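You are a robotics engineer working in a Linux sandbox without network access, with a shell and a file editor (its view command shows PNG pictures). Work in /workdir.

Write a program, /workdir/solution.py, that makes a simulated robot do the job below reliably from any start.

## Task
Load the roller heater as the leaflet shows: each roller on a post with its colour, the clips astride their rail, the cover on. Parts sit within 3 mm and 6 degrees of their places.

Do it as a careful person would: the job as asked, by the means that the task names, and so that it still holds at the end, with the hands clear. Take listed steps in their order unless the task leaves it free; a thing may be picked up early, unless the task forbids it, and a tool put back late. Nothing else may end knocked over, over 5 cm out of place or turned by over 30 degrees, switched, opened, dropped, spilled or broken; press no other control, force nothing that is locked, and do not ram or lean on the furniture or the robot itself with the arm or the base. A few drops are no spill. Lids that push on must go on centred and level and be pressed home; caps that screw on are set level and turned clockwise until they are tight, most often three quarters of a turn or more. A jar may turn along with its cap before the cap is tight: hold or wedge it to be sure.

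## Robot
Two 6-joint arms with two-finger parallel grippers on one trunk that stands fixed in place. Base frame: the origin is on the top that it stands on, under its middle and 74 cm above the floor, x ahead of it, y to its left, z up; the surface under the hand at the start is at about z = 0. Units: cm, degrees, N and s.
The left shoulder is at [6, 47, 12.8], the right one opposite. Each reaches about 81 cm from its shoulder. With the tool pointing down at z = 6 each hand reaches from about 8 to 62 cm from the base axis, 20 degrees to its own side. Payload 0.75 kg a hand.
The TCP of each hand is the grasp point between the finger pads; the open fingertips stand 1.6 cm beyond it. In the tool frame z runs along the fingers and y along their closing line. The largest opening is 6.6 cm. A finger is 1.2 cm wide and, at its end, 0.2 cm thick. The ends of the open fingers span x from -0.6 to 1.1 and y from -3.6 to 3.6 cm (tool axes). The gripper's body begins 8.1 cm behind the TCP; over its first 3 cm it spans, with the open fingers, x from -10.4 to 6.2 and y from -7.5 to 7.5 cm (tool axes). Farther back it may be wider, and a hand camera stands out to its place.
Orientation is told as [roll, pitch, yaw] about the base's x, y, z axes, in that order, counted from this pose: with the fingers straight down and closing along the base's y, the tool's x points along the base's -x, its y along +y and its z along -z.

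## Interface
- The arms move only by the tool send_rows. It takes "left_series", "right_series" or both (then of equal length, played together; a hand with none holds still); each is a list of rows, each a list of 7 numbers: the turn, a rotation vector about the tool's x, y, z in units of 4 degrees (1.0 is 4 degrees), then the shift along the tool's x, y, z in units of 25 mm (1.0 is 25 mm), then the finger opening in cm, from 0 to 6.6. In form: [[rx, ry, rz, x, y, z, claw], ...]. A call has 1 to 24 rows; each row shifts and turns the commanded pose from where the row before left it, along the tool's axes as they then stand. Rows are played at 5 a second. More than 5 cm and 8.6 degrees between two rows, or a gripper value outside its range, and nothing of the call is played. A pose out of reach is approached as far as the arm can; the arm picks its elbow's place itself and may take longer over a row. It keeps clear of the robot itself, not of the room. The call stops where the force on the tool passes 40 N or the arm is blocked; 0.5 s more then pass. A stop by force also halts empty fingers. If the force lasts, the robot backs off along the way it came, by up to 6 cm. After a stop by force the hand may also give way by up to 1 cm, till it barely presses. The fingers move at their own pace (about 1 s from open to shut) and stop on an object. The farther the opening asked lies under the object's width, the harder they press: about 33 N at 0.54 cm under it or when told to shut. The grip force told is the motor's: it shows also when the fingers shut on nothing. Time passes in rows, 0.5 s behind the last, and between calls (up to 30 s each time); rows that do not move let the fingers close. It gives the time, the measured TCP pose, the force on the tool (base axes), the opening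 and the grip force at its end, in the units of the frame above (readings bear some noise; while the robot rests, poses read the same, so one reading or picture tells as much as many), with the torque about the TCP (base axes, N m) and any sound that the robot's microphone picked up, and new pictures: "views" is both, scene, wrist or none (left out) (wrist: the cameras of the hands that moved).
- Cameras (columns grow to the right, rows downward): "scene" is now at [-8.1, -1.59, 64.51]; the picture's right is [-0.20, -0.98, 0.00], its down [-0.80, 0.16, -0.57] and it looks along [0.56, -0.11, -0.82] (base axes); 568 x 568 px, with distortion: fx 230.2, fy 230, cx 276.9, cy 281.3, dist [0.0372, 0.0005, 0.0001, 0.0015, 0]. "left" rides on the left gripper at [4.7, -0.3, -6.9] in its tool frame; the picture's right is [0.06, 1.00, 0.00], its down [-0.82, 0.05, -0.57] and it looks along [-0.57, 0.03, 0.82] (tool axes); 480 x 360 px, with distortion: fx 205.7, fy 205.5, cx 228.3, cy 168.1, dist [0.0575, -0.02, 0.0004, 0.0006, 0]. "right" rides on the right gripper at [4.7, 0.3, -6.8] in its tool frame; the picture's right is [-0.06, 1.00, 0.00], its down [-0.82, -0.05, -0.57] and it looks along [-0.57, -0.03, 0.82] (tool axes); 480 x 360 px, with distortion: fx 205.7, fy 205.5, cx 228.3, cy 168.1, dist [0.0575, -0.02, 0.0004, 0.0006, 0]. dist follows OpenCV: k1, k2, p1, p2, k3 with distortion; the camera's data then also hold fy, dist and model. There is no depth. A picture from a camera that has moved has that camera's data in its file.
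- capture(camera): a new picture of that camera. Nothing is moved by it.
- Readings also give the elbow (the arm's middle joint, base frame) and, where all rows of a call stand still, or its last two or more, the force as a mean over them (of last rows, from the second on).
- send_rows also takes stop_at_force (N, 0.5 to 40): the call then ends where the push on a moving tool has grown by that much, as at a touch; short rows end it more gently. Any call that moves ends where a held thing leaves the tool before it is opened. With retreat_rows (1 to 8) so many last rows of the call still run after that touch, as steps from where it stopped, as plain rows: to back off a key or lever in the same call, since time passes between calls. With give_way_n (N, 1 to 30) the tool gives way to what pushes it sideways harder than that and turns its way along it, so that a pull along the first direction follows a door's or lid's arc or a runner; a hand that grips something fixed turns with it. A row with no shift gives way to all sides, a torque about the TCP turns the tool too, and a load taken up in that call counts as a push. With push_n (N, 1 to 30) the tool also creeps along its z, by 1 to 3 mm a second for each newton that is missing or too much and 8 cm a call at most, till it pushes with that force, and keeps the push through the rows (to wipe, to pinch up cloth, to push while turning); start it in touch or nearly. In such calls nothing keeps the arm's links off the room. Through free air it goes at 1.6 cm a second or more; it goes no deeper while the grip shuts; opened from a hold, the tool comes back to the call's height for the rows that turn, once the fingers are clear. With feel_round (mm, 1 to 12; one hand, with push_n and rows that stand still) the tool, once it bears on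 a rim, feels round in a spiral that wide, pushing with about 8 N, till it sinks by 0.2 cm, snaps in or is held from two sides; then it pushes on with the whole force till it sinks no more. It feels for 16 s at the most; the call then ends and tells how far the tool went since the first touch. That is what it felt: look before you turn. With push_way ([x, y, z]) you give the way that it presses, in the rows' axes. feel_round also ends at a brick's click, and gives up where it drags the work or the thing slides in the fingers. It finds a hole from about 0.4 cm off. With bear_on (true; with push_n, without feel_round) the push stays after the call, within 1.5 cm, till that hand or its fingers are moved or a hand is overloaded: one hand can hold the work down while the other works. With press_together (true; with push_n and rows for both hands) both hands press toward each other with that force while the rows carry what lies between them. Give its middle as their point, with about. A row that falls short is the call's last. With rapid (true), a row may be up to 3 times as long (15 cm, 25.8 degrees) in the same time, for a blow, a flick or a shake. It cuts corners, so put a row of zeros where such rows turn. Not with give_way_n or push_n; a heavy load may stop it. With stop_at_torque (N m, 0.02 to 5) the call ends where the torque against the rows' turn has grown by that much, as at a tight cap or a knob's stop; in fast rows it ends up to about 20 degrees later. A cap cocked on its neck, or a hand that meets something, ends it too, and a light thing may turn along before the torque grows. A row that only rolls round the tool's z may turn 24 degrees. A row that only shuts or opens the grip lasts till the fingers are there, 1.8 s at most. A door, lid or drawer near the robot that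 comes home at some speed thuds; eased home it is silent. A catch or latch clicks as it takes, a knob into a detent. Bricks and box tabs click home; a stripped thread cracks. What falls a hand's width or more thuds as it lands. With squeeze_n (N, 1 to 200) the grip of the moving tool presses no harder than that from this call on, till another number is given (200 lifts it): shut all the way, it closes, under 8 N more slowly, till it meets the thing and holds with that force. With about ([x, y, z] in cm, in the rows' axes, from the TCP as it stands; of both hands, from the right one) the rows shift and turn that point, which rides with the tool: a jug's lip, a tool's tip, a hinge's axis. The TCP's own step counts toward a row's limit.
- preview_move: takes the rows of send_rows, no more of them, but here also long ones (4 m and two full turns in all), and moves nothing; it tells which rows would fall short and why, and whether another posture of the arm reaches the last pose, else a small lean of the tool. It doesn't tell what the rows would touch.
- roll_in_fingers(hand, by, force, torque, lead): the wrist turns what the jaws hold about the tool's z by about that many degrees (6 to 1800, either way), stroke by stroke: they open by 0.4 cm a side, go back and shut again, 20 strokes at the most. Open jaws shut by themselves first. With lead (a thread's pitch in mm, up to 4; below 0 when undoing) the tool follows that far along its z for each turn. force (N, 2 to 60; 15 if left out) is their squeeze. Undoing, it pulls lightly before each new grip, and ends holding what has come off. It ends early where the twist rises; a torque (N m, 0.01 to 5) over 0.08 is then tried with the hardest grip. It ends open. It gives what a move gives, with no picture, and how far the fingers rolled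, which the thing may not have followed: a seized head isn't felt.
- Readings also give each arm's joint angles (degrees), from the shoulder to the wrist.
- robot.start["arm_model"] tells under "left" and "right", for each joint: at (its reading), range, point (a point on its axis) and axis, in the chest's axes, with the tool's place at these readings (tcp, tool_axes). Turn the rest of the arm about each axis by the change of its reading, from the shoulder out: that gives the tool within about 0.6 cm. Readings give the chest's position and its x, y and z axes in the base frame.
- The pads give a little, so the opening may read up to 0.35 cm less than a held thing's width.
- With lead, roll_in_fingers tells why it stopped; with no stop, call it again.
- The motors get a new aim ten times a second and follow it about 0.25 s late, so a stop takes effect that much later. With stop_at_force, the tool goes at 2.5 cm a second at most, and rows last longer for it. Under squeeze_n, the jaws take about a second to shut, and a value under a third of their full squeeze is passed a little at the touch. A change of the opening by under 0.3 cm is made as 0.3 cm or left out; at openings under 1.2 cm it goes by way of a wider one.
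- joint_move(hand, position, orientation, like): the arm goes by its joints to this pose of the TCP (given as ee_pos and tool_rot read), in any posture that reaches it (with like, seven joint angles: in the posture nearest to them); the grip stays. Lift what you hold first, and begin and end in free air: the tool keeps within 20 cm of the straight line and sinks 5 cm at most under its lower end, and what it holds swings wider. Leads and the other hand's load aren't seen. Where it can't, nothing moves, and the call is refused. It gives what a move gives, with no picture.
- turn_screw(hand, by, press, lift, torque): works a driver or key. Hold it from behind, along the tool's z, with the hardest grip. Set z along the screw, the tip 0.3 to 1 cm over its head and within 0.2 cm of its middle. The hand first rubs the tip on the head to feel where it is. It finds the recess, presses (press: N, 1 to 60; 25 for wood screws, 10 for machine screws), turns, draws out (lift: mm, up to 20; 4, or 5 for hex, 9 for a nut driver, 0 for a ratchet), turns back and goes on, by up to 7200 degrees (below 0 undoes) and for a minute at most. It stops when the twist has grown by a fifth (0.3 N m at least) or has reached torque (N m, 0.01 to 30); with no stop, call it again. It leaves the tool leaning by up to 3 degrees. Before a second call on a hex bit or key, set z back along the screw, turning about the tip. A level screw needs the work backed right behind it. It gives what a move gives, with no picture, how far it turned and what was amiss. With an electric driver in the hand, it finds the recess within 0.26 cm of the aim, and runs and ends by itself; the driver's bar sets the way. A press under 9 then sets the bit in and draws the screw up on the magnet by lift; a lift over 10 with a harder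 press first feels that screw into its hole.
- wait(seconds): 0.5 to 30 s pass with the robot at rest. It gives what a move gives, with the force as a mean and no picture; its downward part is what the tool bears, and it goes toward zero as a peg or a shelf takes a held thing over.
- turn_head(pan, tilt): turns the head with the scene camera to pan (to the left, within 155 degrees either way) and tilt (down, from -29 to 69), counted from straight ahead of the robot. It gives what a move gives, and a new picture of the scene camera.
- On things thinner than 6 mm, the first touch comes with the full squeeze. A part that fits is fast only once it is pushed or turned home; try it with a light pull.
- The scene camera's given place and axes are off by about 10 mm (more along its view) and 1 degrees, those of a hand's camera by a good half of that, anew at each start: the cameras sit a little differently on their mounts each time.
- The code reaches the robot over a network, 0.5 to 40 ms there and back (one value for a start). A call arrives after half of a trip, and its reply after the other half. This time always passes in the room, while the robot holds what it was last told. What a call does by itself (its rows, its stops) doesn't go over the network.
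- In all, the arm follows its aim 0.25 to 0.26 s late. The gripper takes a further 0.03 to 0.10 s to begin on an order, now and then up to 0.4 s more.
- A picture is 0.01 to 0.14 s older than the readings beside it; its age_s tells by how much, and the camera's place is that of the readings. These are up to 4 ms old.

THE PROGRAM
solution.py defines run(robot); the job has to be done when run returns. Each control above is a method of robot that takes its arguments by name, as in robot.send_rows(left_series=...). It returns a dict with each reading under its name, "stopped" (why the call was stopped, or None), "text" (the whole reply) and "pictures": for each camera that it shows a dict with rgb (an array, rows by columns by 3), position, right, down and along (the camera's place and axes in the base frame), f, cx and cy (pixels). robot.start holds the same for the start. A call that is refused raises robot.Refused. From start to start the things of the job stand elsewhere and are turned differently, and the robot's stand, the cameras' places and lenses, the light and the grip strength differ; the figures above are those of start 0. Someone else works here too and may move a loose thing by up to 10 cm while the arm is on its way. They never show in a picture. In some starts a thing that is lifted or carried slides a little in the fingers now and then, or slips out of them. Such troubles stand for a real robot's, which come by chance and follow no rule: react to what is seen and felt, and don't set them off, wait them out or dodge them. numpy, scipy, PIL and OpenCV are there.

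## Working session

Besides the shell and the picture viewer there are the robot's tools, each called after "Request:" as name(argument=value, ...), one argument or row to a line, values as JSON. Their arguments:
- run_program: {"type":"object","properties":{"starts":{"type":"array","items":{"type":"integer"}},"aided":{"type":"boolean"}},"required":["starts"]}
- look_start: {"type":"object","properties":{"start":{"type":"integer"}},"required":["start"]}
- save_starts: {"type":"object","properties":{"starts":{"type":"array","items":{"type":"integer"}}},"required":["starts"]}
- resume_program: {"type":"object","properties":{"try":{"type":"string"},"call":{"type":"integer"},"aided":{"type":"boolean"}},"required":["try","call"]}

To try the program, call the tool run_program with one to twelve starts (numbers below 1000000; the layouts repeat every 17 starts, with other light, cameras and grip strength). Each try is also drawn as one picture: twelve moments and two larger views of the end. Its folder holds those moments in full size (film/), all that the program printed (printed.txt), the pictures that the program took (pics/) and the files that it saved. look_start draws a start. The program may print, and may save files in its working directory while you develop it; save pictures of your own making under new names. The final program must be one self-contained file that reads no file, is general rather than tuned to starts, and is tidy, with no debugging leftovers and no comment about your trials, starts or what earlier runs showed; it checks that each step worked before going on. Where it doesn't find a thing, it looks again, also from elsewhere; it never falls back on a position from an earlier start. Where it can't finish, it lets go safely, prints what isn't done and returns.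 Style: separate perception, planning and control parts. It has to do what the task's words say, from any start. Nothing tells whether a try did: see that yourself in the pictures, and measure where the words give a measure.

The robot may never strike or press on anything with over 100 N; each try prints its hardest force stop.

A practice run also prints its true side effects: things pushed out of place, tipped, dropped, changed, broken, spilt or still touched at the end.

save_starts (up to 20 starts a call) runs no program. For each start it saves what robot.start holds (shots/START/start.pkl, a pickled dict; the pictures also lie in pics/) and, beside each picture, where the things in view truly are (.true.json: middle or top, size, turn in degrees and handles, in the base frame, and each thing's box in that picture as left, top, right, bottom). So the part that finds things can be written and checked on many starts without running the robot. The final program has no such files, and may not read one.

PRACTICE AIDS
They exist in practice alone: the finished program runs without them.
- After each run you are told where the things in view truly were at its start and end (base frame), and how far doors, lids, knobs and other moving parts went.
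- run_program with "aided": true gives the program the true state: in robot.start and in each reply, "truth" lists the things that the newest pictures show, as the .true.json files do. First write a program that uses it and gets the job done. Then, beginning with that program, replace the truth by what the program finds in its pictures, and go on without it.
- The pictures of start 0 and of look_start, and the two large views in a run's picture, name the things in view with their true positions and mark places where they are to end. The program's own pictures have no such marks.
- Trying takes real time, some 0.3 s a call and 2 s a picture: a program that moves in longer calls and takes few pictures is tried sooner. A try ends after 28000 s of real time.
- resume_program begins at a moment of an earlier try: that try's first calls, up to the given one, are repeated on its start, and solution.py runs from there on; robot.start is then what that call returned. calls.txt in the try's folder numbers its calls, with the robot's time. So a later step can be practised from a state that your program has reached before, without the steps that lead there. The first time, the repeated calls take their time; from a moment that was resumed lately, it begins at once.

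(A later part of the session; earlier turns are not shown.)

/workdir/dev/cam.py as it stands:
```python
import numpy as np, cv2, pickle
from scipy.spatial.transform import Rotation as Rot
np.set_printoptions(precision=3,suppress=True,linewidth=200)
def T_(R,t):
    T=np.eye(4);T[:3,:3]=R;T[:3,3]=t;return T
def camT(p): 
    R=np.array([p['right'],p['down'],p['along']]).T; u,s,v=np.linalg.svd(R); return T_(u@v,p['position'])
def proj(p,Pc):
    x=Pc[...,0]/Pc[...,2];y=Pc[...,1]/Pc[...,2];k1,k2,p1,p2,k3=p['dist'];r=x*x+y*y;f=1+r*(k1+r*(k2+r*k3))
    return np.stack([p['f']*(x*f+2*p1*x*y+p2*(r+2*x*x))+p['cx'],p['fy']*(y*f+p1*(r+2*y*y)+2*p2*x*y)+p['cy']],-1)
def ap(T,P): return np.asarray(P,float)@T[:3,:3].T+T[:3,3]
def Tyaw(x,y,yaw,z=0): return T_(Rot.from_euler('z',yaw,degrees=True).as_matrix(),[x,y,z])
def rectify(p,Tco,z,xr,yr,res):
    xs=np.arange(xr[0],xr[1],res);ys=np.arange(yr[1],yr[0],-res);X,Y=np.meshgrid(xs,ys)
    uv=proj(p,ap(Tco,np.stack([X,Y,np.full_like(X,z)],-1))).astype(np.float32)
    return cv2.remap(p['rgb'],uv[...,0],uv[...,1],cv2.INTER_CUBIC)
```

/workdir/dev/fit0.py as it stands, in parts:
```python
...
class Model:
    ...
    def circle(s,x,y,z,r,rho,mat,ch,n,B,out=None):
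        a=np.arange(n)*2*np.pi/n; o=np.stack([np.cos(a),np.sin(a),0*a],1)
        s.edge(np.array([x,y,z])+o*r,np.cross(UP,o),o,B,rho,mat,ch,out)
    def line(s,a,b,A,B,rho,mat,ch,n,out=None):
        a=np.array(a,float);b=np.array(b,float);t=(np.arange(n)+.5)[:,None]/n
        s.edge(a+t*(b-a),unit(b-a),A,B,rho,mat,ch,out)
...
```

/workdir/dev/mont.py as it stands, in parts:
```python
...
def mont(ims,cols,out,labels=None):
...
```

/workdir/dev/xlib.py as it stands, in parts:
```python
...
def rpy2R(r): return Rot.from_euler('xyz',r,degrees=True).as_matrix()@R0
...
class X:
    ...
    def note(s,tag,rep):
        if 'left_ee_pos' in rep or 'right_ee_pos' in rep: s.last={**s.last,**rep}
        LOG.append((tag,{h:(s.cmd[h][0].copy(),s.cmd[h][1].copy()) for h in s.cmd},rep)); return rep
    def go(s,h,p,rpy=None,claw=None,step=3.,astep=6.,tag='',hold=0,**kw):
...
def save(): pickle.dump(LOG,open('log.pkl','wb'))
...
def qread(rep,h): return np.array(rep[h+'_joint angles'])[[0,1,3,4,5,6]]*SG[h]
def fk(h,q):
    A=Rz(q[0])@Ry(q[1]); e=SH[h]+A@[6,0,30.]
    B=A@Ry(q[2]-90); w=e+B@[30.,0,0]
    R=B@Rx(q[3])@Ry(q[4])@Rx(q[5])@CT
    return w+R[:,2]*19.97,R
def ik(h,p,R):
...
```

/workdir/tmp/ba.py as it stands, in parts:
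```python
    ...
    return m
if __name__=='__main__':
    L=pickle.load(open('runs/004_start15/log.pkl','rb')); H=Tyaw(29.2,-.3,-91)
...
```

View /workdir/start0/pics/000_scene.png

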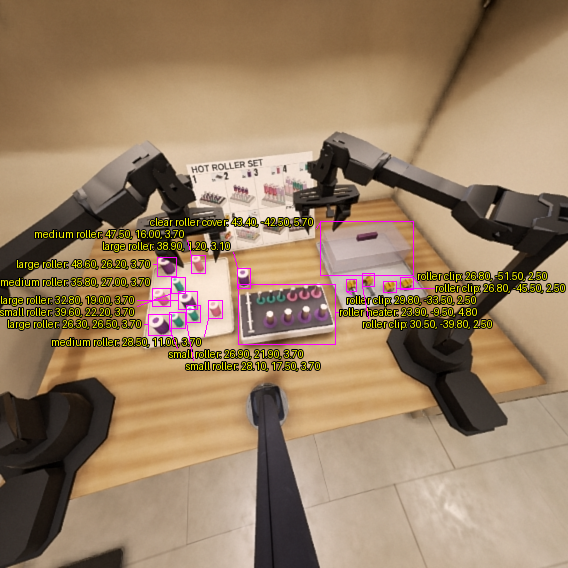

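```bash
cd /workdir && cat > tmp/v1.py <<'E'
import sys; sys.path.insert(0,'dev')
from cam import *; from mont import *
L=pickle.load(open('runs/005_start1/log.pkl','rb'))
idx=[i for i,l in enumerate(L) if l[2].get('pictures') and i>0]
print([(i,L[i][0],list(L[i][2]['pictures'])) for i in idx])
sel=idx[:6]+[38,64,86]
ims=[list(L[i][2]['pictures'].values())[-1]['rgb'][::-1,::-1] for i in sel]
mont(ims,3,'tmp/a.png',sel)
E
python tmp/v1.py; cat solution.py | tail -30; ls shots/0/pics; cat shots/0/pics/*scene.true.json | head -50
```

```text
[(3, 'R', ['left']), (6, 'R', ['left']), (9, 'R', ['left']), (13, 'R', ['left']), (14, 'G', ['left']), (15, 'G', ['left']), (18, 'B', ['right']), (20, 'B', ['right']), (27, 'R', ['left']), (31, 'R', ['left']), (34, 'R', ['left']), (37, 'R', ['left']), (38, 'G', ['left']), (39, 'G', ['left']), (42, 'B', ['right']), (44, 'B', ['right']), (52, 'R', ['left']), (56, 'R', ['left']), (59, 'R', ['left']), (63, 'R', ['left']), (64, 'G', ['left']), (65, 'G', ['left']), (68, 'B', ['right']), (70, 'B', ['right']), (79, 'C', ['right']), (82, 'C', ['right']), (85, 'C', ['right']), (86, 'G', ['right']), (87, 'G', ['right']), (90, 'B', ['left']), (92, 'B', ['left']), (94, 'B', ['left']), (96, 'B', ['left'])]
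    for i in range(n):
        e=p-x.meas(h)[0]
        if np.linalg.norm(e)<.15: break
        x.go(h,x.cmd[h][0]+e,hold=1,tag='fix')
    if v: snap(x,h,kw.get('tag',''))
def snap(x,h,tag=''):
    r=x.r.capture(camera=h); LOG.append((tag,None,{**x.last,**r})); return r
def near(x,name,p):
    for t,c,r in LOG[::-1]:
        T=[a for a in r.get('truth',[]) if name in a['name']]
        if T:
            a=min(T,key=lambda a:np.linalg.norm(np.array(a['centre'][:2])-p))
            if np.linalg.norm(np.array(a['centre'][:2])-p)<11: return a
def run(robot):
    x=X(robot); rng=np.random.default_rng(int(robot.start['left_ee_pos'][0]*100))
    for h,o,s in(('right','left',-1),('left','right',1)):
        x.go(o,[18,-s*35,28],[0,0,0],tag='park')
        n=0
        while n<16:
            a=near(x,'heater',np.array(near(x,'heater',np.array([27,-5]))['centre'][:2]) if near(x,'heater',np.array([27,-5])) else np.array([25,-12])) or [t for t in robot.start['truth'] if 'heater' in t['name']][0]
            c=np.array(a['centre']); yaw=rng.uniform(-180,180); pitch=rng.choice([0,0,rng.uniform(-20,35)])
            R=rpy2R([0,-pitch,yaw]); d=R@np.array([-.35,0,.94]); 
            p=c+np.r_[rng.uniform(-5,5,2),0]-d*rng.uniform(16,26)-R@CAMT[h]
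            q=ik(h,p,R); q0=ik(h,*x.cmd[h])
            if q is None or not(28<q[2]<170) or q[4]>120 or abs(q[5])>160 or p[2]<14 or p[0]<14 or abs(q[3])>80 or abs(q[5]-q0[5])>150: continue
            n+=1
            x.go(h,p,R,hold=1,tag='H',views='wrist',step=4,astep=8)
        x.go(h,[28,s*20,20],x.cmd[h][1],tag='mid')
        x.go(h,[28,s*20,20],[0,0,-s*40],tag='mid')
    save()
000_left.json
000_left.png
000_left.true.json
000_right.json
000_right.png
000_right.true.json
000_scene.json
000_scene.png
000_scene.true.json
{"time_s": 0.0, "things": [{"name": "roller heater", "centre": [23.9, -9.5, 4.8], "size": [27.0, 15.0, 9.6], "yaw": 87.0, "tilt": 0, "foot_top_z": [0.0, 9.6], "box": [238, 284, 335, 344]}, {"name": "large roller", "centre": [48.6, 26.2, 3.7], "size": [3.7, 3.7, 6.2], "yaw": 151.0, "tilt": 0, "foot_top_z": [0.6, 6.8], "box": [157, 257, 176, 276]}, {"name": "large roller", "centre": [38.9, 1.2, 3.1], "size": [3.7, 3.7, 6.2], "yaw": -33.0, "tilt": 0, "foot_top_z": [0.0, 6.2], "box": [237, 268, 250, 288]}, {"name": "large roller", "centre": [32.8, 19.0, 3.7], "size": [3.7, 3.7, 6.2], "yaw": -90.0, "tilt": 0, "foot_top_z": [0.6, 6.8], "box": [178, 291, 197, 309]}, {"name": "large roller", "centre": [26.3, 26.5, 3.7], "size": [3.7, 3.7, 6.2], "yaw": -90.0, "tilt": 0, "foot_top_z": [0.6, 6.8], "box": [148, 314, 171, 335]}, {"name": "medium roller", "centre": [47.5, 16.0, 3.7], "size": [2.9, 2.9, 6.2], "yaw": 78.0, "tilt": 0, "foot_top_z": [0.6, 6.8], "box": [191, 255, 205, 273]}, {"name": "medium roller", "centre": [35.8, 27.0, 3.7], "size": [2.9, 2.9, 6.2], "yaw": -90.0, "tilt": 0, "foot_top_z": [0.6, 6.8], "box": [152, 288, 170, 306]}, {"name": "medium roller", "centre": [28.5, 11.0, 3.7], "size": [2.9, 2.9, 6.2], "yaw": 177.0, "tilt": 0, "foot_top_z": [0.6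, 6.8], "box": [208, 300, 222, 318]}, {"name": "small roller", "centre": [39.6, 22.2, 3.7], "size": [2.3, 2.3, 6.2], "yaw": -90.0, "tilt": 0, "foot_top_z": [0.6, 6.8], "box": [171, 277, 185, 293]}, {"name": "small roller", "centre": [26.9, 21.9, 3.7], "size": [2.3, 2.3, 6.2], "yaw": -180.0, "tilt": 0, "foot_top_z": [0.6, 6.8], "box": [169, 312, 185, 328]}, {"name": "small roller", "centre": [28.1, 17.5, 3.7], "size": [2.3, 2.3, 6.2], "yaw": -15.0, "tilt": 0, "foot_top_z": [0.6, 6.8], "box": [186, 305, 200, 322]}, {"name": "roller clip", "centre": [29.8, -33.5, 2.5], "size": [2.5, 2.4, 3.8], "yaw": -94.0, "tilt": 0, "foot_top_z": [0.6, 4.4], "box": [346, 279, 356, 291]}, {"name": "roller clip", "centre": [30.5, -39.8, 2.5], "size": [2.5, 2.4, 3.8], "yaw": 21.0, "tilt": 0, "foot_top_z": [0.6, 4.4], "box": [362, 273, 374, 286]}, {"name": "roller clip", "centre": [26.8, -45.5, 2.5], "size": [2.5, 2.4, 3.8], "yaw": -90.0, "tilt": 0, "foot_top_z": [0.6, 4.4], "box": [383, 281, 396, 292]}, {"name": "roller clip", "centre": [26.8, -51.5, 2.5], "size": [2.5, 2.4, 3.8], "yaw": -90.0, "tilt": 0, "foot_top_z": [0.6, 4.4], "box": [400, 277, 413, 289]}, {"name": "clear roller cover", "centre": [43.4, -42.5, 5.7], "size": [26.6, 14.6, 10.2], "yaw": -90.0, "tilt": 0, "foot_top_z": [0.6, 10.8], "box": [320, 221, 413, 274]}]}
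```

View /workdir/tmp/a.png

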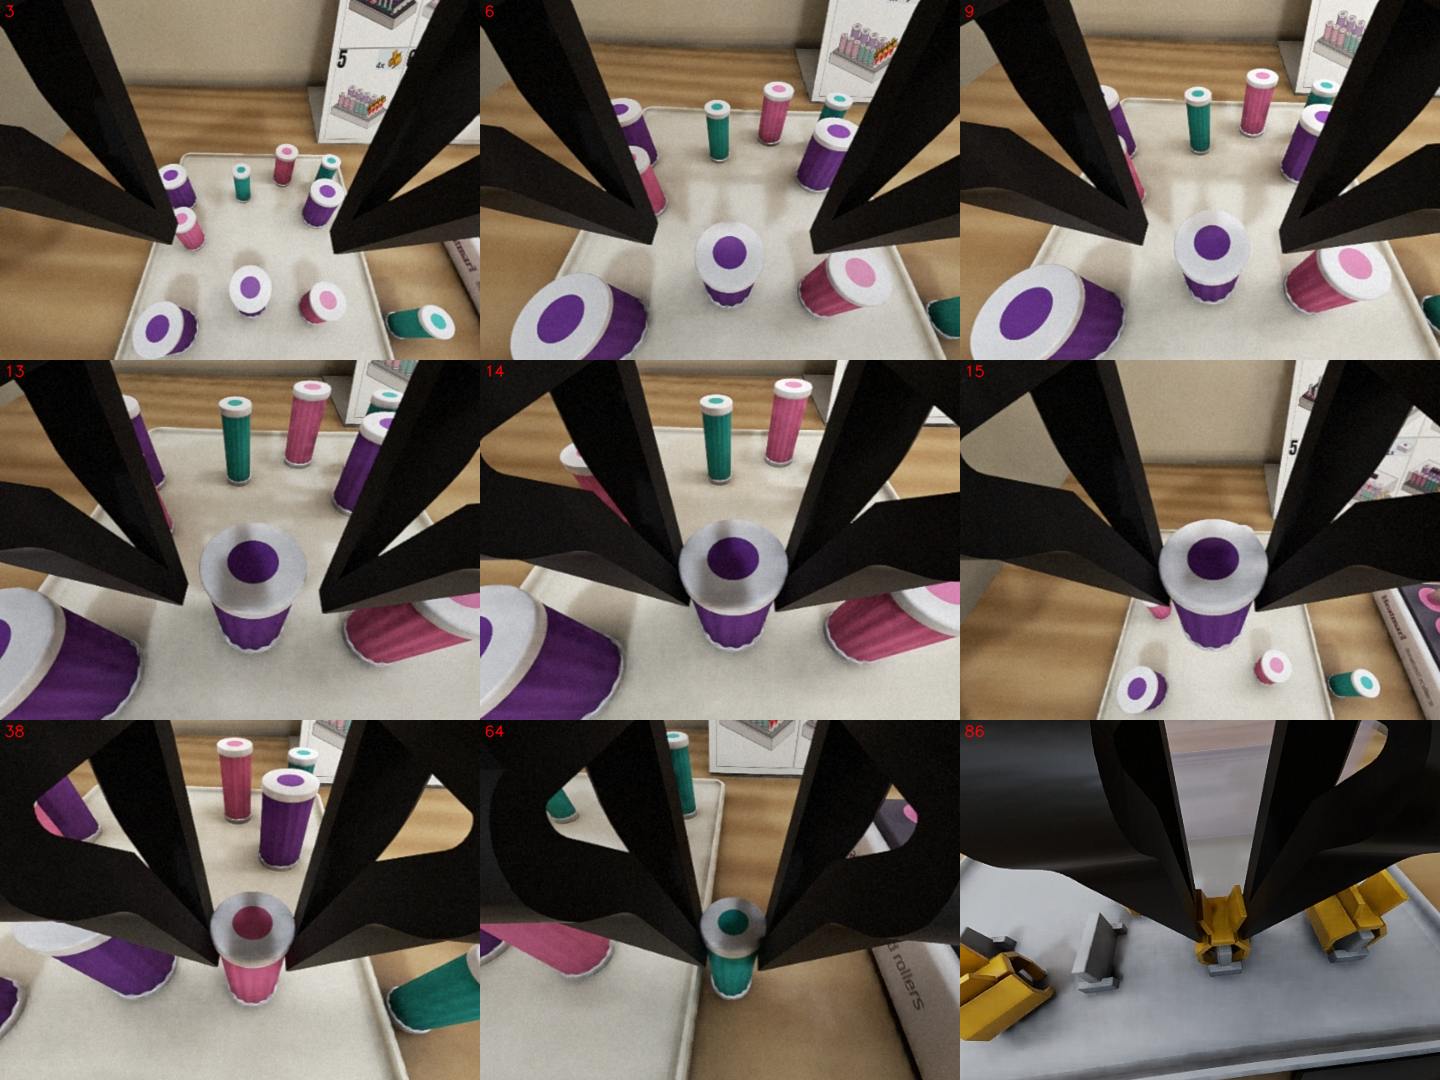

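```bash
cd /workdir && cat > dev/e7.py <<'E'
import builtins
def print(*a): pass
def run(robot):
    x=X(robot)
    for h,o,s in(('right','left',-1),('left','right',1)):
        x.go(o,[18,-s*35,28],[0,0,0],tag='park')
        x.go(h,[20,s*22,22],[0,0,0],tag='mid')
        for w in(6.6,5.,3.6,2.4,1.4): x.go(h,[20,s*22,22],claw=w,hold=5,tag='F',views='wrist')
        for p,yaw in(([25,s*30,18],0),([30,s*12,18],-s*50),([28,-s*2,17],-s*120)):
            R=rpy2R([0,0,yaw]); x.go(h,p,R,tag='to',claw=6.6); q=ik(h,p,R)
            for k,d in enumerate([.35]*6+[-.35]*12+[.35]*8+[-.1]*3+[.1]*6):
                q=q+d*np.array([1,-1,1,1,1,1]); x.go(h,*fk(h,q),tag='S')
                if k in(5,17):
                    x.note('W',robot.wait(seconds=1)); x.note('W',robot.wait(seconds=4))
            x.go(h,np.array(p)+[0,0,4],R,tag='up')
    save()
E
cat dev/xlib.py dev/e7.py > solution.py
python - <<'E'
import json,numpy as np
for s in range(17):
    T=json.load(open(f'/workdir/shots/{s}/pics/000_scene.true.json'))['things']
    h=[t for t in T if 'heater' in t['name']][0]; c=[t for t in T if 'cover' in t['name']]
    a=np.radians(h['yaw']); R=np.array([[np.cos(a),-np.sin(a)],[np.sin(a),np.cos(a)]])
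    P=[(-10.2+5*k,3.5) for k in range(4)]+[(-10.6+3.8*k,-3.8) for k in range(3)]+[(.5+3.1*k,-3.8) for k in range(3)]+[(10.4,y) for y in(-4.5,4.5)]+[(0,0)]
    W=np.array(P)@R.T+h['centre'][:2]
    dl=np.linalg.norm(W-[6,47],axis=1); dr=np.linalg.norm(W-[6,-47],axis=1)
    ro=[np.linalg.norm(np.array(t['centre'][:2])-[6,47]) for t in T if t['name'].endswith('roller')]
    print(s,h['centre'][:2],h['yaw'],'L',' '.join('%.0f'%v for v in dl),'| R',' '.join('%.0f'%v for v in dr),'| rollers max %.0f'%max(ro),len(T))
E
```

```text
0 [23.9, -9.5] 87.0 L 68 63 58 54 71 67 63 60 57 55 52 48 59 | R 31 35 40 45 34 37 41 44 46 49 53 50 42 | rollers max 56 16
1 [21.5, -6.7] 179.0 L 63 61 59 58 57 55 53 52 51 51 49 58 56 | R 45 42 40 38 51 49 48 47 46 45 45 36 43 | rollers max 47 16
2 [23.7, -7.7] -155.0 L 61 61 61 62 53 53 53 54 54 55 55 64 57 | R 49 45 41 37 54 51 48 45 43 41 40 32 43 | rollers max 48 16
3 [28.3, -3.4] 165.0 L 64 61 58 55 60 57 54 52 50 48 45 53 55 | R 49 47 46 45 56 54 53 53 52 52 52 43 49 | rollers max 48 16
4 [26.2, -2.2] -8.0 L 46 48 50 53 52 54 55 57 58 60 63 56 53 | R 51 51 52 54 43 44 45 46 47 48 49 57 49 | rollers max 51 16
5 [30.5, -0.4] 142.0 L 64 60 55 51 62 58 55 51 49 46 42 47 53 | R 48 48 49 50 56 56 56 56 57 58 60 51 53 | rollers max 45 16
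6 [26.2, -0.1] 174.0 L 60 57 54 52 54 52 50 48 46 45 43 51 51 | R 52 50 48 46 59 57 56 55 54 53 53 45 51 | rollers max 50 16
7 [27.7, 0.2] -84.0 L 44 48 53 57 40 44 48 51 54 57 60 63 52 | R 63 58 54 50 60 56 53 50 47 44 41 46 52 | rollers max 49 16
8 [29.6, -3.5] 9.0 L 50 51 52 54 58 58 59 60 60 61 64 55 56 | R 47 49 52 55 40 42 45 47 49 51 53 60 49 | rollers max 50 16
9 [24.3, -14.8] 9.0 L 60 60 61 62 68 68 68 68 69 69 71 62 64 | R 35 37 40 43 28 30 32 34 37 39 41 47 37 | rollers max 58 16
10 [30.2, 1.6] -8.0 L 43 46 49 52 49 51 53 55 57 59 61 55 51 | R 55 56 58 59 48 49 50 51 52 53 55 62 54 | rollers max 45 16
11 [29.2, -11.1] -86.0 L 54 59 64 68 51 55 59 62 65 68 71 74 63 | R 53 49 45 41 50 46 43 40 38 35 32 38 43 | rollers max 56 16
12 [31.4, -14.7] -16.0 L 58 61 64 67 64 66 68 70 72 74 77 71 67 | R 42 43 44 46 35 35 36 38 39 41 42 50 41 | rollers max 57 16
13 [32.7, 0.8] 148.0 L 64 60 55 51 62 58 54 51 48 46 42 47 53 | R 52 51 51 52 59 59 58 59 59 59 61 52 55 | rollers max 50 16
14 [32.8, -2.8] -2.0 L 49 51 53 56 56 57 58 60 62 63 66 59 57 | R 51 53 55 57 44 45 47 49 50 52 54 61 52 | rollers max 50 16
15 [29.2, -0.3] -91.0 L 46 50 54 59 42 45 48 52 54 57 61 64 53 | R 63 58 54 50 61 57 53 50 47 44 41 45 52 | rollers max 49 16
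16 [30.2, -9.9] -94.0 L 55 59 63 68 51 54 57 61 64 66 70 73 62 | R 55 51 46 42 52 49 45 42 39 37 33 38 44 | rollers max 58 16
```

Request:
run_program(
  starts=[3,5,6],
  aided=true,
)

```text
start 3: the program ran to its end; ended at 277 s after 260 calls; force stops 0; side effects: none; picture: runs/007_start3/film.png
truly, at the start (base frame, cm): roller heater middle [28.3, -3.4, 4.8], turned 165.0 degrees; large roller middle [46.7, 39.6, 3.7], turned -176.0 degrees; large roller middle [39.8, 21.0, 3.7], turned -90.0 degrees; large roller middle [34.1, 19.9, 3.7], turned -67.0 degrees; large roller middle [26.3, 36.5, 3.7], turned -90.0 degrees; medium roller middle [26.5, 30.6, 3.7], turned -104.0 degrees; medium roller middle [35.8, 37.0, 3.7], turned -90.0 degrees; medium roller middle [24.0, 24.2, 3.7], turned -58.0 degrees; small roller middle [48.0, 24.2, 3.7], turned 74.0 degrees; small roller middle [41.4, 39.8, 3.7], turned 180.0 degrees; small roller middle [37.4, 11.5, 3.1], turned 135.0 degrees; roller clip middle [24.3, -26.9, 2.5], turned 29.0 degrees; roller clip middle [30.4, -25.5, 2.5], turned -29.0 degrees; roller clip middle [26.1, -37.4, 2.5], turned -106.0 degrees; roller clip middle [23.0, -44.4, 2.5], turned -140.0 degrees; clear roller cover middle [42.3, -33.2, 5.7], turned -93.0 degrees
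truly, at the end (base frame, cm): roller heater middle [28.3, -3.4, 4.8], turned 165.0 degrees; large roller middle [46.7, 39.6, 3.7], turned -176.0 degrees; large roller middle [39.8, 21.0, 3.7], turned -90.0 degrees; large roller middle [34.1, 19.9, 3.7], turned -67.0 degrees; large roller middle [26.3, 36.5, 3.7], turned -90.0 degrees; medium roller middle [26.5, 30.6, 3.7], turned -104.0 degrees; medium roller middle [24.0, 24.2, 3.7], turned -58.0 degrees; small roller middle [48.0, 24.2, 3.7], turned 74.0 degrees; small roller middle [37.4, 11.5, 3.1], turned 135.0 degrees; roller clip middle [24.3, -26.9, 2.5], turned 29.0 degrees; roller clip middle [30.4, -25.5, 2.5], turned -29.0 degrees; roller clip middle [26.1, -37.4, 2.5], turned -106.0 degrees; roller clip middle [23.0, -44.4, 2.5], turned -140.0 degrees; clear roller cover middle [42.3, -33.2, 5.7], turned -93.0 degrees; grey clip tray middle [35.7, -32.9, 1.4], turned -93.0 degrees; cream roller tray middle [36.3, 29.0, 0.7], turned -90.0 degrees

start 5: the program ran to its end; ended at 274 s after 260 calls; force stops 0; side effects: none; picture: runs/007_start5/film.png
truly, at the start (base frame, cm): roller heater middle [30.5, -0.4, 4.8], turned 142.0 degrees; large roller middle [46.6, 29.3, 3.7], turned -163.0 degrees; large roller middle [40.6, 18.5, 3.7], turned -40.0 degrees; large roller middle [35.6, 28.5, 3.7], turned 129.0 degrees; large roller middle [26.3, 36.5, 3.7], turned -90.0 degrees; medium roller middle [40.2, 39.9, 3.7], turned -172.0 degrees; medium roller middle [35.8, 37.0, 3.7], turned -90.0 degrees; medium roller middle [34.9, 18.7, 3.7], turned -162.0 degrees; small roller middle [49.2, 40.4, 3.7], turned -45.0 degrees; small roller middle [45.1, 34.8, 3.7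], turned 17.0 degrees; small roller middle [28.5, 28.3, 3.7], turned 5.0 degrees; roller clip middle [23.6, -21.7, 2.5], turned 146.0 degrees; roller clip middle [32.0, -28.0, 2.5], turned 133.0 degrees; roller clip middle [26.4, -34.5, 2.5], turned -91.0 degrees; roller clip middle [26.3, -40.5, 2.5], turned -91.0 degrees; clear roller cover middle [43.0, -31.9, 5.7], turned -91.0 degrees
truly, at the end (base frame, cm): roller heater middle [30.5, -0.4, 4.8], turned 142.0 degrees; large roller middle [46.6, 29.3, 3.7], turned -163.0 degrees; large roller middle [40.6, 18.5, 3.7], turned -40.0 degrees; large roller middle [35.6, 28.5, 3.7], turned 129.0 degrees; large roller middle [26.3, 36.5, 3.7], turned -90.0 degrees; medium roller middle [34.9, 18.7, 3.7], turned -162.0 degrees; small roller middle [49.2, 40.4, 3.7], turned -45.0 degrees; small roller middle [45.1, 34.8, 3.7], turned 17.0 degrees; small roller middle [28.5, 28.3, 3.7], turned 5.0 degrees; roller clip middle [23.6, -21.7, 2.5], turned 146.0 degrees; roller clip middle [32.0, -28.0, 2.5], turned 133.0 degrees; roller clip middle [26.4, -34.5, 2.5], turned -91.0 degrees; roller clip middle [26.3, -40.5, 2.5], turned -91.0 degrees; clear roller cover middle [43.0, -31.9, 5.7], turned -91.0 degrees; grey clip tray middle [36.5, -31.8, 1.4], turned -91.0 degrees; roller leaflet middle [63.8, 2.7, 13.3], turned -89.0 degrees

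start 6: the program ran to its end; ended at 282 s after 260 calls; force stops 0; side effects: none; picture: runs/007_start6/film.png
truly, at the start (base frame, cm): roller heater middle [26.2, -0.1, 4.8], turned 174.0 degrees; large roller middle [47.2, 28.8, 3.7], turned -174.0 degrees; large roller middle [33.1, 24.1, 3.7], turned -1.0 degrees; large roller middle [26.0, 26.6, 3.7], turned -134.0 degrees; large roller middle [26.3, 36.5, 3.7], turned -90.0 degrees; medium roller middle [40.8, 34.2, 3.7], turned -76.0 degrees; medium roller middle [35.8, 37.0, 3.7], turned -90.0 degrees; medium roller middle [31.6, 12.3, 3.1], turned 83.0 degrees; small roller middle [47.0, 18.3, 3.7], turned -179.0 degrees; small roller middle [42.7, 26.6, 3.7], turned 2.0 degrees; small roller middle [33.0, 18.6, 3.7], turned 67.0 degrees; roller clip middle [28.4, -14.6, 1.9], turned 43.0 degrees; roller clip middle [31.9, -22.4, 2.5], turned 177.0 degrees; roller clip middle [25.7, -32.1, 2.5], turned 75.0 degrees; roller clip middle [24.1, -39.0, 2.5], turned -5.0 degrees; clear roller cover middle [42.4, -33.8, 5.7], turned -94.0 degrees
truly, at the end (base frame, cm): roller heater middle [26.2, -0.1, 4.8], turned 174.0 degrees; large roller middle [47.2, 28.8, 3.7], turned -174.0 degrees; large roller middle [33.1, 24.1, 3.7], turned -1.0 degrees; large roller middle [26.0, 26.6, 3.7], turned -134.0 degrees; large roller middle [26.3, 36.5, 3.7], turned -90.0 degrees; medium roller middle [31.6, 12.3, 3.1], turned 83.0 degrees; small roller middle [47.0, 18.3, 3.7], turned -179.0 degrees; small roller middle [42.7, 26.6, 3.7], turned 2.0 degrees; small roller middle [33.0, 18.6, 3.7], turned 67.0 degrees; roller clip middle [28.4, -14.6, 1.9], turned 43.0 degrees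; roller clip middle [31.9, -22.4, 2.5], turned 177.0 degrees; roller clip middle [25.7, -32.1, 2.5], turned 75.0 degrees; roller clip middle [24.1, -39.0, 2.5], turned -5.0 degrees; clear roller cover middle [42.4, -33.8, 5.7], turned -94.0 degrees; grey clip tray middle [35.9, -33.3, 1.4], turned -94.0 degrees; roller leaflet middle [63.8, -1.0, 13.3], turned -90.0 degrees
```

```bash
cd /workdir && cat > tmp/f1.py <<'E'
import sys; sys.path.insert(0,'dev')
from xlib import *
import cv2
np.set_printoptions(precision=2,suppress=True,linewidth=200)
try:
    import matplotlib; matplotlib.use('Agg'); print('mpl')
except Exception as e: print(e)
L=pickle.load(open('runs/007_start3/log.pkl','rb'))
h='right'; n=0
for t,c,r in L:
    if t in('to','S','W','up'):
        qc=ik(h,*c[h]); qm=ik(h,np.array(r[h+'_ee_pos']),rpy2R(r[h+'_tool_rot'])); 
        if t=='to': q0=qc; n+=1; print('q0',q0)
        if n in(1,3): print(t,r['time_s'],'cmd %.2f'%(qc-q0)[0],'err',qm-qc,'read',qread(r,h)-qc, 'F',r[h+'_wrist_force'])
        if n==4: break
E
python tmp/f1.py
```

```text
No module named 'matplotlib'
q0 [ 41.82 -18.93 118.83   0.    80.11  41.82]
to 15.0 cmd 0.00 err [ 0.39  0.23 -0.02  0.21 -0.12  0.25] read [ 0.38  0.33 -0.13  0.2  -0.01  0.18] F [6.7, 7.0, 4.4]
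S 15.7 cmd 0.35 err [-0.11  0.3  -0.12  0.07 -0.38 -0.19] read [-0.17  0.38 -0.18  0.15 -0.26 -0.27] F [8.5, 7.1, 1.1]
S 16.4 cmd 0.70 err [-0.22  0.08  0.07  0.08 -0.6  -0.35] read [-0.22  0.13 -0.03  0.1  -0.51 -0.42] F [8.2, 6.4, 1.0]
S 17.2 cmd 1.05 err [-0.54  0.25 -0.2   0.42 -0.4  -0.68] read [-0.57  0.28 -0.28  0.45 -0.36 -0.77] F [8.8, 6.5, 1.7]
S 18.0 cmd 1.40 err [-0.16  0.31 -0.16  0.07 -0.44 -0.2 ] read [-0.22  0.43 -0.23  0.1  -0.41 -0.32] F [7.9, 6.8, 1.5]
S 18.7 cmd 1.75 err [-0.46  0.41 -0.18  0.43 -0.57 -0.5 ] read [-0.47  0.48 -0.28  0.45 -0.56 -0.57] F [7.4, 6.6, 1.4]
S 19.5 cmd 2.10 err [-0.11  0.4  -0.17  0.16 -0.6  -0.16] read [-0.12  0.53 -0.23  0.1  -0.61 -0.22] F [7.8, 7.2, 0.8]
W 21.0 cmd 2.10 err [-0.02  0.37 -0.11  0.09 -0.56 -0.06] read [-0.02  0.43 -0.23  0.1  -0.51 -0.22] F [7.5, 5.4, 0.0]
W 25.5 cmd 2.10 err [-0.03  0.31  0.01  0.16 -0.54 -0.08] read [-0.02  0.33 -0.03  0.1  -0.51 -0.12] F [5.9, 5.3, 0.6]
S 26.3 cmd 1.75 err [ 0.04 -0.1   0.37  0.43 -0.2  -0.11] read [ 0.03 -0.02  0.22  0.45 -0.16 -0.07] F [-0.2, 1.9, -2.8]
S 27.0 cmd 1.40 err [-0.16 -0.41  0.71  0.48 -0.02 -0.16] read [-0.12 -0.37  0.57  0.5  -0.01 -0.22] F [-1.5, -0.2, -0.5]
S 27.7 cmd 1.05 err [-0.1  -0.77  0.59  0.49  0.04 -0.04] read [-0.07 -0.72  0.52  0.45  0.14 -0.07] F [-6.1, -4.5, -3.8]
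S 28.5 cmd 0.70 err [ 0.01 -1.16  0.86  0.51 -0.28  0.02] read [-0.02 -1.07  0.77  0.5  -0.21 -0.02] F [-4.3, -4.3, -2.3]
S 29.2 cmd 0.35 err [-0.   -1.31  0.72  0.59  0.08  0.05] read [ 0.03 -1.22  0.62  0.65  0.14 -0.07] F [-7.4, -5.0, -4.3]
S 30.0 cmd -0.00 err [-0.14 -1.19  0.61  0.66  0.26 -0.15] read [-0.12 -1.07  0.47  0.7   0.29 -0.12] F [-5.2, -4.4, -2.7]
S 30.7 cmd -0.35 err [-0.19 -1.02  0.38  0.53  0.43 -0.12] read [-0.17 -0.92  0.32  0.55  0.44 -0.07] F [-7.1, -4.9, -2.2]
S 31.4 cmd -0.70 err [-0.07 -1.01  0.52  0.61  0.33  0.05] read [-0.02 -0.97  0.37  0.6   0.39 -0.02] F [-5.7, -3.3, -2.2]
S 32.2 cmd -1.05 err [ 0.06 -1.38  0.85  0.37  0.05  0.18] read [ 0.13 -1.32  0.72  0.35  0.14  0.13] F [-5.6, -4.0, -3.3]
S 32.9 cmd -1.40 err [-0.02 -1.41  0.83  0.54  0.21  0.03] read [-0.02 -1.27  0.67  0.5   0.29 -0.02] F [-6.7, -4.5, -2.7]
S 33.6 cmd -1.75 err [ 0.   -1.24  0.66  0.62  0.39  0.1 ] read [ 0.03 -1.12  0.52  0.65  0.44  0.03] F [-8.2, -4.5, -3.0]
S 34.4 cmd -2.10 err [ 0.02 -1.26  0.68  0.3   0.24  0.25] read [-0.02 -1.17  0.57  0.4   0.29  0.18] F [-7.6, -5.1, -3.5]
W 35.9 cmd -2.10 err [ 0.01 -1.19  0.59  0.24  0.19  0.24] read [-0.02 -1.07  0.47  0.3   0.29  0.08] F [-6.2, -4.6, -2.9]
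W 40.4 cmd -2.10 err [-0.05 -1.14  0.38  0.25  0.21  0.18] read [-0.02 -1.07  0.27  0.3   0.19  0.08] F [-3.3, -3.0, -1.8]
S 41.2 cmd -1.75 err [-0.28 -0.85  0.09  0.19 -0.12 -0.11] read [-0.27 -0.72 -0.08  0.25 -0.06 -0.17] F [0.4, -0.6, -0.1]
S 41.9 cmd -1.40 err [-0.15 -0.46 -0.23  0.09 -0.36 -0.03] read [-0.12 -0.37 -0.33  0.1  -0.31 -0.02] F [3.7, 2.2, 3.7]
S 42.6 cmd -1.05 err [-0.48 -0.13 -0.14  0.47 -0.43 -0.39] read [-0.47 -0.02 -0.28  0.45 -0.36 -0.37] F [6.8, 3.9, 2.3]
S 43.4 cmd -0.70 err [-0.46  0.27 -0.21  0.41 -0.3  -0.42] read [-0.52  0.33 -0.33  0.4  -0.21 -0.52] F [8.4, 6.3, 1.1]
S 44.1 cmd -0.35 err [-0.47  0.09 -0.05  0.27 -0.55 -0.46] read [-0.47  0.18 -0.18  0.25 -0.46 -0.47] F [9.0, 5.7, 1.1]
S 44.9 cmd -0.00 err [-0.34  0.37 -0.32  0.14 -0.04 -0.26] read [-0.32  0.43 -0.43  0.2  -0.01 -0.32] F [7.8, 5.8, 1.2]
S 45.6 cmd 0.35 err [-0.31  0.16 -0.2   0.   -0.22 -0.26] read [-0.37  0.28 -0.28  0.05 -0.26 -0.37] F [8.4, 7.0, 1.6]
S 46.3 cmd 0.70 err [-0.37  0.14 -0.06  0.36 -0.38 -0.35] read [-0.32  0.23 -0.23  0.4  -0.31 -0.42] F [8.9, 6.1, 1.1]
S 47.1 cmd 0.60 err [-0.24 -0.01  0.11  0.46 -0.29 -0.22] read [-0.22  0.13 -0.03  0.5  -0.11 -0.32] F [3.8, 3.5, 0.5]
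S 47.8 cmd 0.50 err [-0.14 -0.08  0.18  0.56 -0.2  -0.12] read [-0.12  0.03  0.07  0.6  -0.11 -0.22] F [3.8, 4.2, 2.6]
S 48.5 cmd 0.40 err [-0.2  -0.2   0.3   0.66 -0.09 -0.28] read [-0.22 -0.07  0.17  0.7  -0.01 -0.32] F [1.0, 2.6, -0.7]
S 49.3 cmd 0.50 err [-0.31 -0.11  0.18  0.56 -0.17 -0.28] read [-0.32 -0.07  0.07  0.6  -0.11 -0.42] F [6.0, 3.0, 2.1]
S 50.0 cmd 0.60 err [-0.39 -0.02  0.11  0.46 -0.29 -0.37] read [-0.42  0.03 -0.03  0.5  -0.21 -0.42] F [7.0, 4.4, 0.6]
S 50.8 cmd 0.70 err [-0.13 -0.08  0.27  0.35 -0.35 -0.1 ] read [-0.12  0.03  0.17  0.4  -0.31 -0.22] F [7.9, 6.1, 3.3]
S 51.5 cmd 0.80 err [-0.06 -0.16  0.24  0.26 -0.48 -0.04] read [-0.02 -0.07  0.17  0.3  -0.41 -0.12] F [8.7, 5.6, 1.7]
S 52.2 cmd 0.90 err [-0.17 -0.02  0.19  0.44 -0.52 -0.19] read [-0.12  0.03  0.07  0.4  -0.41 -0.22] F [6.1, 5.0, -0.1]
S 53.0 cmd 1.00 err [-0.26  0.02  0.28  0.34 -0.61 -0.28] read [-0.22  0.13  0.17  0.3  -0.51 -0.32] F [7.7, 6.7, 2.0]
up 53.9 cmd 0.00 err [-0.17 -0.2   0.86  0.47 -0.28 -0.09] read [-0.22 -0.06  0.77  0.5  -0.21 -0.12] F [-0.6, 1.1, -7.1]
q0 [55.56 12.93 82.28  0.   84.79  5.56]
q0 [ 65.82  41.02  38.47  -0.   100.51 -54.18]
to 98.0 cmd 0.00 err [ 0.06 -0.99  0.83 -0.26 -0.52  0.41] read [ 0.08 -0.82  0.63 -0.3  -0.41  0.38] F [-9.4, -20.9, -7.2]
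S 98.8 cmd 0.35 err [ 0.11 -0.53  0.3  -0.51 -0.5   0.09] read [ 0.13 -0.37  0.08 -0.55 -0.36  0.03] F [-3.3, -9.2, -1.8]
S 99.6 cmd 0.70 err [-0.05 -0.15 -0.2  -0.21 -0.21  0.15] read [-0.02 -0.02 -0.37 -0.3  -0.11  0.18] F [-8.9, -18.5, -8.4]
S 100.5 cmd 1.05 err [ 0.07  0.24 -0.74 -0.45  0.39  0.39] read [ 0.13  0.33 -0.82 -0.55  0.34  0.33] F [-5.1, -12.0, -4.7]
S 101.3 cmd 1.40 err [ 0.16  0.57 -1.03 -0.6   0.09  0.02] read [ 0.18  0.68 -1.07 -0.6   0.09 -0.02] F [3.5, 8.3, 2.9]
S 102.0 cmd 1.75 err [ 0.07  0.81  0.13 -0.6  -0.4   0.2 ] read [ 0.13  1.03 -0.22 -0.65 -0.16  0.13] F [8.6, 18.3, 6.0]
S 102.7 cmd 2.10 err [ 0.07  1.16  0.49 -0.45 -0.7   0.28] read [ 0.08  1.38  0.23 -0.5  -0.51  0.18] F [9.2, 23.4, 4.8]
W 104.3 cmd 2.10 err [ 0.08  1.17  0.47 -0.39 -0.62  0.31] read [ 0.08  1.28  0.33 -0.5  -0.51  0.28] F [10.1, 22.3, 5.2]
W 108.8 cmd 2.10 err [ 0.11  1.04  0.51 -0.39 -0.53  0.24] read [ 0.08  1.08  0.43 -0.4  -0.51  0.28] F [7.5, 16.8, 3.3]
S 109.5 cmd 1.75 err [ 0.38  0.59 -0.08 -0.16  0.07  0.49] read [ 0.43  0.73 -0.32 -0.25  0.24  0.43] F [-5.1, -11.4, -6.4]
S 110.3 cmd 1.40 err [ 0.42  0.21 -0.16 -0.05  0.43  0.49] read [ 0.48  0.38 -0.47 -0.1   0.59  0.48] F [-6.4, -14.2, -6.3]
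S 111.0 cmd 1.05 err [ 0.3  -0.14 -0.09  0.03  0.25  0.21] read [ 0.33  0.03 -0.42  0.05  0.44  0.23] F [-6.4, -14.1, -5.1]
S 111.7 cmd 0.70 err [ 0.25 -0.43  0.11 -0.01  0.36  0.08] read [ 0.18 -0.32 -0.07  0.    0.49 -0.02] F [-5.8, -13.1, -3.4]
S 112.5 cmd 0.35 err [ 0.27 -0.72  0.36 -0.03  0.27  0.43] read [ 0.23 -0.57  0.18 -0.05  0.34  0.33] F [-7.3, -15.6, -5.0]
S 113.2 cmd 0.00 err [ 0.23 -1.11  0.83 -0.02 -0.08  0.33] read [ 0.28 -0.92  0.53 -0.1   0.09  0.28] F [-6.6, -12.9, -2.9]
S 114.0 cmd -0.35 err [ 0.34 -0.67  0.22 -0.15  0.29  0.24] read [ 0.33 -0.47 -0.02 -0.15  0.34  0.23] F [-9.8, -19.9, -6.1]
S 114.7 cmd -0.70 err [ 0.26 -0.48 -0.13 -0.25  0.51 -0.02] read [ 0.28 -0.22 -0.47 -0.3   0.69 -0.02] F [-10.1, -21.0, -6.2]
S 115.4 cmd -1.05 err [ 0.28 -0.63 -0.16 -0.2   0.26  0.25] read [ 0.33 -0.47 -0.42 -0.25  0.44  0.23] F [-2.1, -3.7, 1.4]
S 116.2 cmd -1.40 err [ 0.22  0.04 -1.2   0.09  0.89  0.37] read [ 0.18  0.18 -1.47  0.1   0.99  0.28] F [-10.2, -22.1, -7.0]
S 116.9 cmd -1.75 err [ 0.2  -0.17 -0.64 -0.02  0.73  0.27] read [ 0.23 -0.07 -0.82 -0.05  0.74  0.13] F [3.4, 7.6, 5.4]
S 117.6 cmd -2.10 err [ 0.2  -0.3  -0.56 -0.11  0.81  0.09] read [ 0.18 -0.12 -0.87 -0.1   0.99 -0.02] F [-11.2, -20.9, -6.8]
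W 119.2 cmd -2.10 err [ 0.16 -0.25 -0.67 -0.08  0.73  0.06] read [ 0.18 -0.02 -1.07 -0.1   0.99 -0.02] F [-1.5, -0.3, 2.3]
W 123.7 cmd -2.10 err [ 0.16 -0.14 -0.67 -0.11  0.76  0.05] read [ 0.18  0.08 -0.97 -0.1   0.89 -0.02] F [-1.7, -1.7, 2.5]
S 124.4 cmd -1.75 err [-0.14  0.25 -0.29 -0.2   0.19 -0.08] read [-0.07  0.43 -0.52 -0.25  0.34 -0.17] F [6.4, 11.3, 5.6]
S 125.3 cmd -1.40 err [-0.01  0.6   0.24 -0.5  -0.22  0.07] read [-0.02  0.78 -0.07 -0.5  -0.11  0.08] F [4.0, 6.9, 1.0]
S 126.0 cmd -1.05 err [-0.23  0.99  0.69 -0.21 -0.5  -0.03] read [-0.27  1.13  0.58 -0.15 -0.46 -0.07] F [12.2, 23.5, 6.4]
S 126.7 cmd -0.70 err [-0.27  1.19  0.97 -0.18 -0.96  0.  ] read [-0.32  1.38  0.73 -0.2  -0.91 -0.02] F [8.8, 18.0, 1.8]
S 127.7 cmd -0.35 err [-0.26  1.53 -0.19 -0.29  0.19 -0.26] read [-0.27  1.63 -0.32 -0.35  0.24 -0.37] F [7.7, 18.3, 2.9]
S 128.4 cmd 0.00 err [-0.18  1.77 -0.54 -0.31  0.23 -0.12] read [-0.12  1.98 -0.77 -0.4   0.39 -0.12] F [-1.0, -4.9, -6.9]
S 129.3 cmd 0.35 err [-0.16  2.12 -0.86 -0.41  0.17  0.04] read [-0.17  2.23 -1.02 -0.45  0.24  0.03] F [7.3, 16.9, 1.6]
S 130.1 cmd 0.70 err [-0.11  1.95 -0.72 -0.51  0.16  0.14] read [-0.12  2.08 -0.97 -0.6   0.29  0.08] F [8.5, 16.2, 1.3]
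S 130.8 cmd 0.60 err [ 0.05  1.86 -0.63 -0.42  0.41  0.3 ] read [ 0.08  1.98 -0.87 -0.4   0.49  0.28] F [6.1, 13.7, 0.7]
S 131.6 cmd 0.50 err [ 0.16  1.55 -0.04 -0.32  0.23  0.41] read [ 0.18  1.68 -0.17 -0.3   0.29  0.38] F [11.2, 25.5, 5.1]
S 132.3 cmd 0.40 err [ 0.2   1.3   0.26 -0.21  0.13  0.46] read [ 0.18  1.48  0.03 -0.2   0.29  0.38] F [-0.6, 0.7, -5.4]
S 133.0 cmd 0.50 err [ 0.09  1.46 -0.02 -0.31  0.16  0.34] read [ 0.08  1.58 -0.07 -0.3   0.19  0.28] F [5.4, 12.1, 1.1]
S 133.8 cmd 0.60 err [ 0.02  1.57 -0.19 -0.4   0.12  0.27] read [ 0.08  1.58 -0.17 -0.4   0.09  0.28] F [1.3, 0.9, -4.0]
S 134.5 cmd 0.70 err [ 0.03  1.55 -0.01 -0.5  -0.14  0.29] read [ 0.08  1.68 -0.17 -0.5  -0.01  0.28] F [11.2, 25.8, 5.3]
S 135.2 cmd 0.80 err [-0.07  1.71 -0.85 -0.34  0.63  0.04] read [-0.02  1.78 -0.87 -0.4   0.59  0.08] F [-2.3, -5.4, -6.9]
S 136.0 cmd 0.90 err [-0.07  1.72 -0.87 -0.5   0.45  0.03] read [-0.12  1.88 -0.97 -0.5   0.49 -0.02] F [7.5, 16.2, 2.9]
S 136.7 cmd 1.00 err [ 0.01  1.76 -0.88 -0.6   0.32 -0.09] read [-0.02  1.88 -1.07 -0.6   0.39 -0.12] F [10.1, 23.0, 4.4]Traceback (most recent call last):
  File "/workdir/tmp/f1.py", line 14, in <module>
    if n in(1,3): print(t,r['time_s'],'cmd %.2f'%(qc-q0)[0],'err',qm-qc,'read',qread(r,h)-qc, 'F',r[h+'_wrist_force'])
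                                                  ~~^~~
TypeError: unsupported operand type(s) for -: 'NoneType' and 'float'
```

```bash
cd /workdir && cat > tmp/f2.py <<'E'
import sys; sys.path.insert(0,'dev')
from xlib import *
import cv2
np.set_printoptions(precision=2,suppress=True,linewidth=200)
def J(h,q):
    p,R=fk(h,q); o=[]
    for k in range(6):
        p2,R2=fk(h,q+np.eye(6)[k]*1e-3); o.append(np.r_[(p2-p)/100,Rot.from_matrix(R2@R.T).as_rotvec()]/np.radians(1e-3))
    return np.array(o).T
def plot(series,out,W=1500,H=150):
    im=np.full((H*len(series),W,3),255,np.uint8); cols=[(0,0,255),(0,160,0),(255,0,0),(0,0,0)]
    for i,(name,ys) in enumerate(series):
        a=np.nanmin(ys);b=np.nanmax(ys); f=lambda v:int(H*i+H-8-(v-a)/(b-a+1e-9)*(H-16))
        if a<0<b: cv2.line(im,(0,f(0)),(W,f(0)),(200,200,200))
        for y,c in zip(ys,cols):
            P=np.array([(int(k*W/len(y)),f(v)) for k,v in enumerate(y)]); cv2.polylines(im,[P],False,c,1,cv2.LINE_AA)
            for p in P: cv2.circle(im,tuple(map(int,p)),2,c,-1)
        cv2.putText(im,'%s %.2f..%.2f'%(name,a,b),(4,H*i+14),0,.5,(0,0,0)); cv2.line(im,(0,H*i),(W,H*i),(0,0,0))
    cv2.imwrite(out,im)
if __name__=='__main__':
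    L=pickle.load(open('runs/007_start3/log.pkl','rb'))
    h='right'; n=0; D=[]
    for t,c,r in L:
        if t in('to','S','W','up'):
            if t=='to': n+=1
            if n==4: break
            qc=ik(h,*c[h]); p,R=np.array(r[h+'_ee_pos']),rpy2R(r[h+'_tool_rot']); qm=ik(h,p,R)
            if t=='to': q0=qc
            if t=='up': continue
            D.append((qc-q0,qm-q0,J(h,qm).T@np.r_[r[h+'_wrist_force'],r[h+'_ft_torque']],p-c[h][0]))
    qc,qm,tau,e=map(np.array,zip(*D))
    S=[]
    for k in range(6):
        kp=-np.polyfit((qc-qm)[:,k],tau[:,k],1)[0]; print(k,kp,kp*57.3)
        S.append(('a%d'%(k+1),[qc[:,k],qm[:,k]])); S.append(('tau',[tau[:,k]]))
    plot(S+[('e',e.T)],'tmp/a.png',H=110)
E
python tmp/f2.py
```

```text
0 0.6426039017613121 36.82120357092318
1 -0.38135612314493866 -21.851705856204983
2 2.498202984285441 143.14703099955577
3 0.2218842221264904 12.7139659278479
4 3.925764666968764 224.94631541731016
5 0.017838219853044616 1.0221299975794564
```

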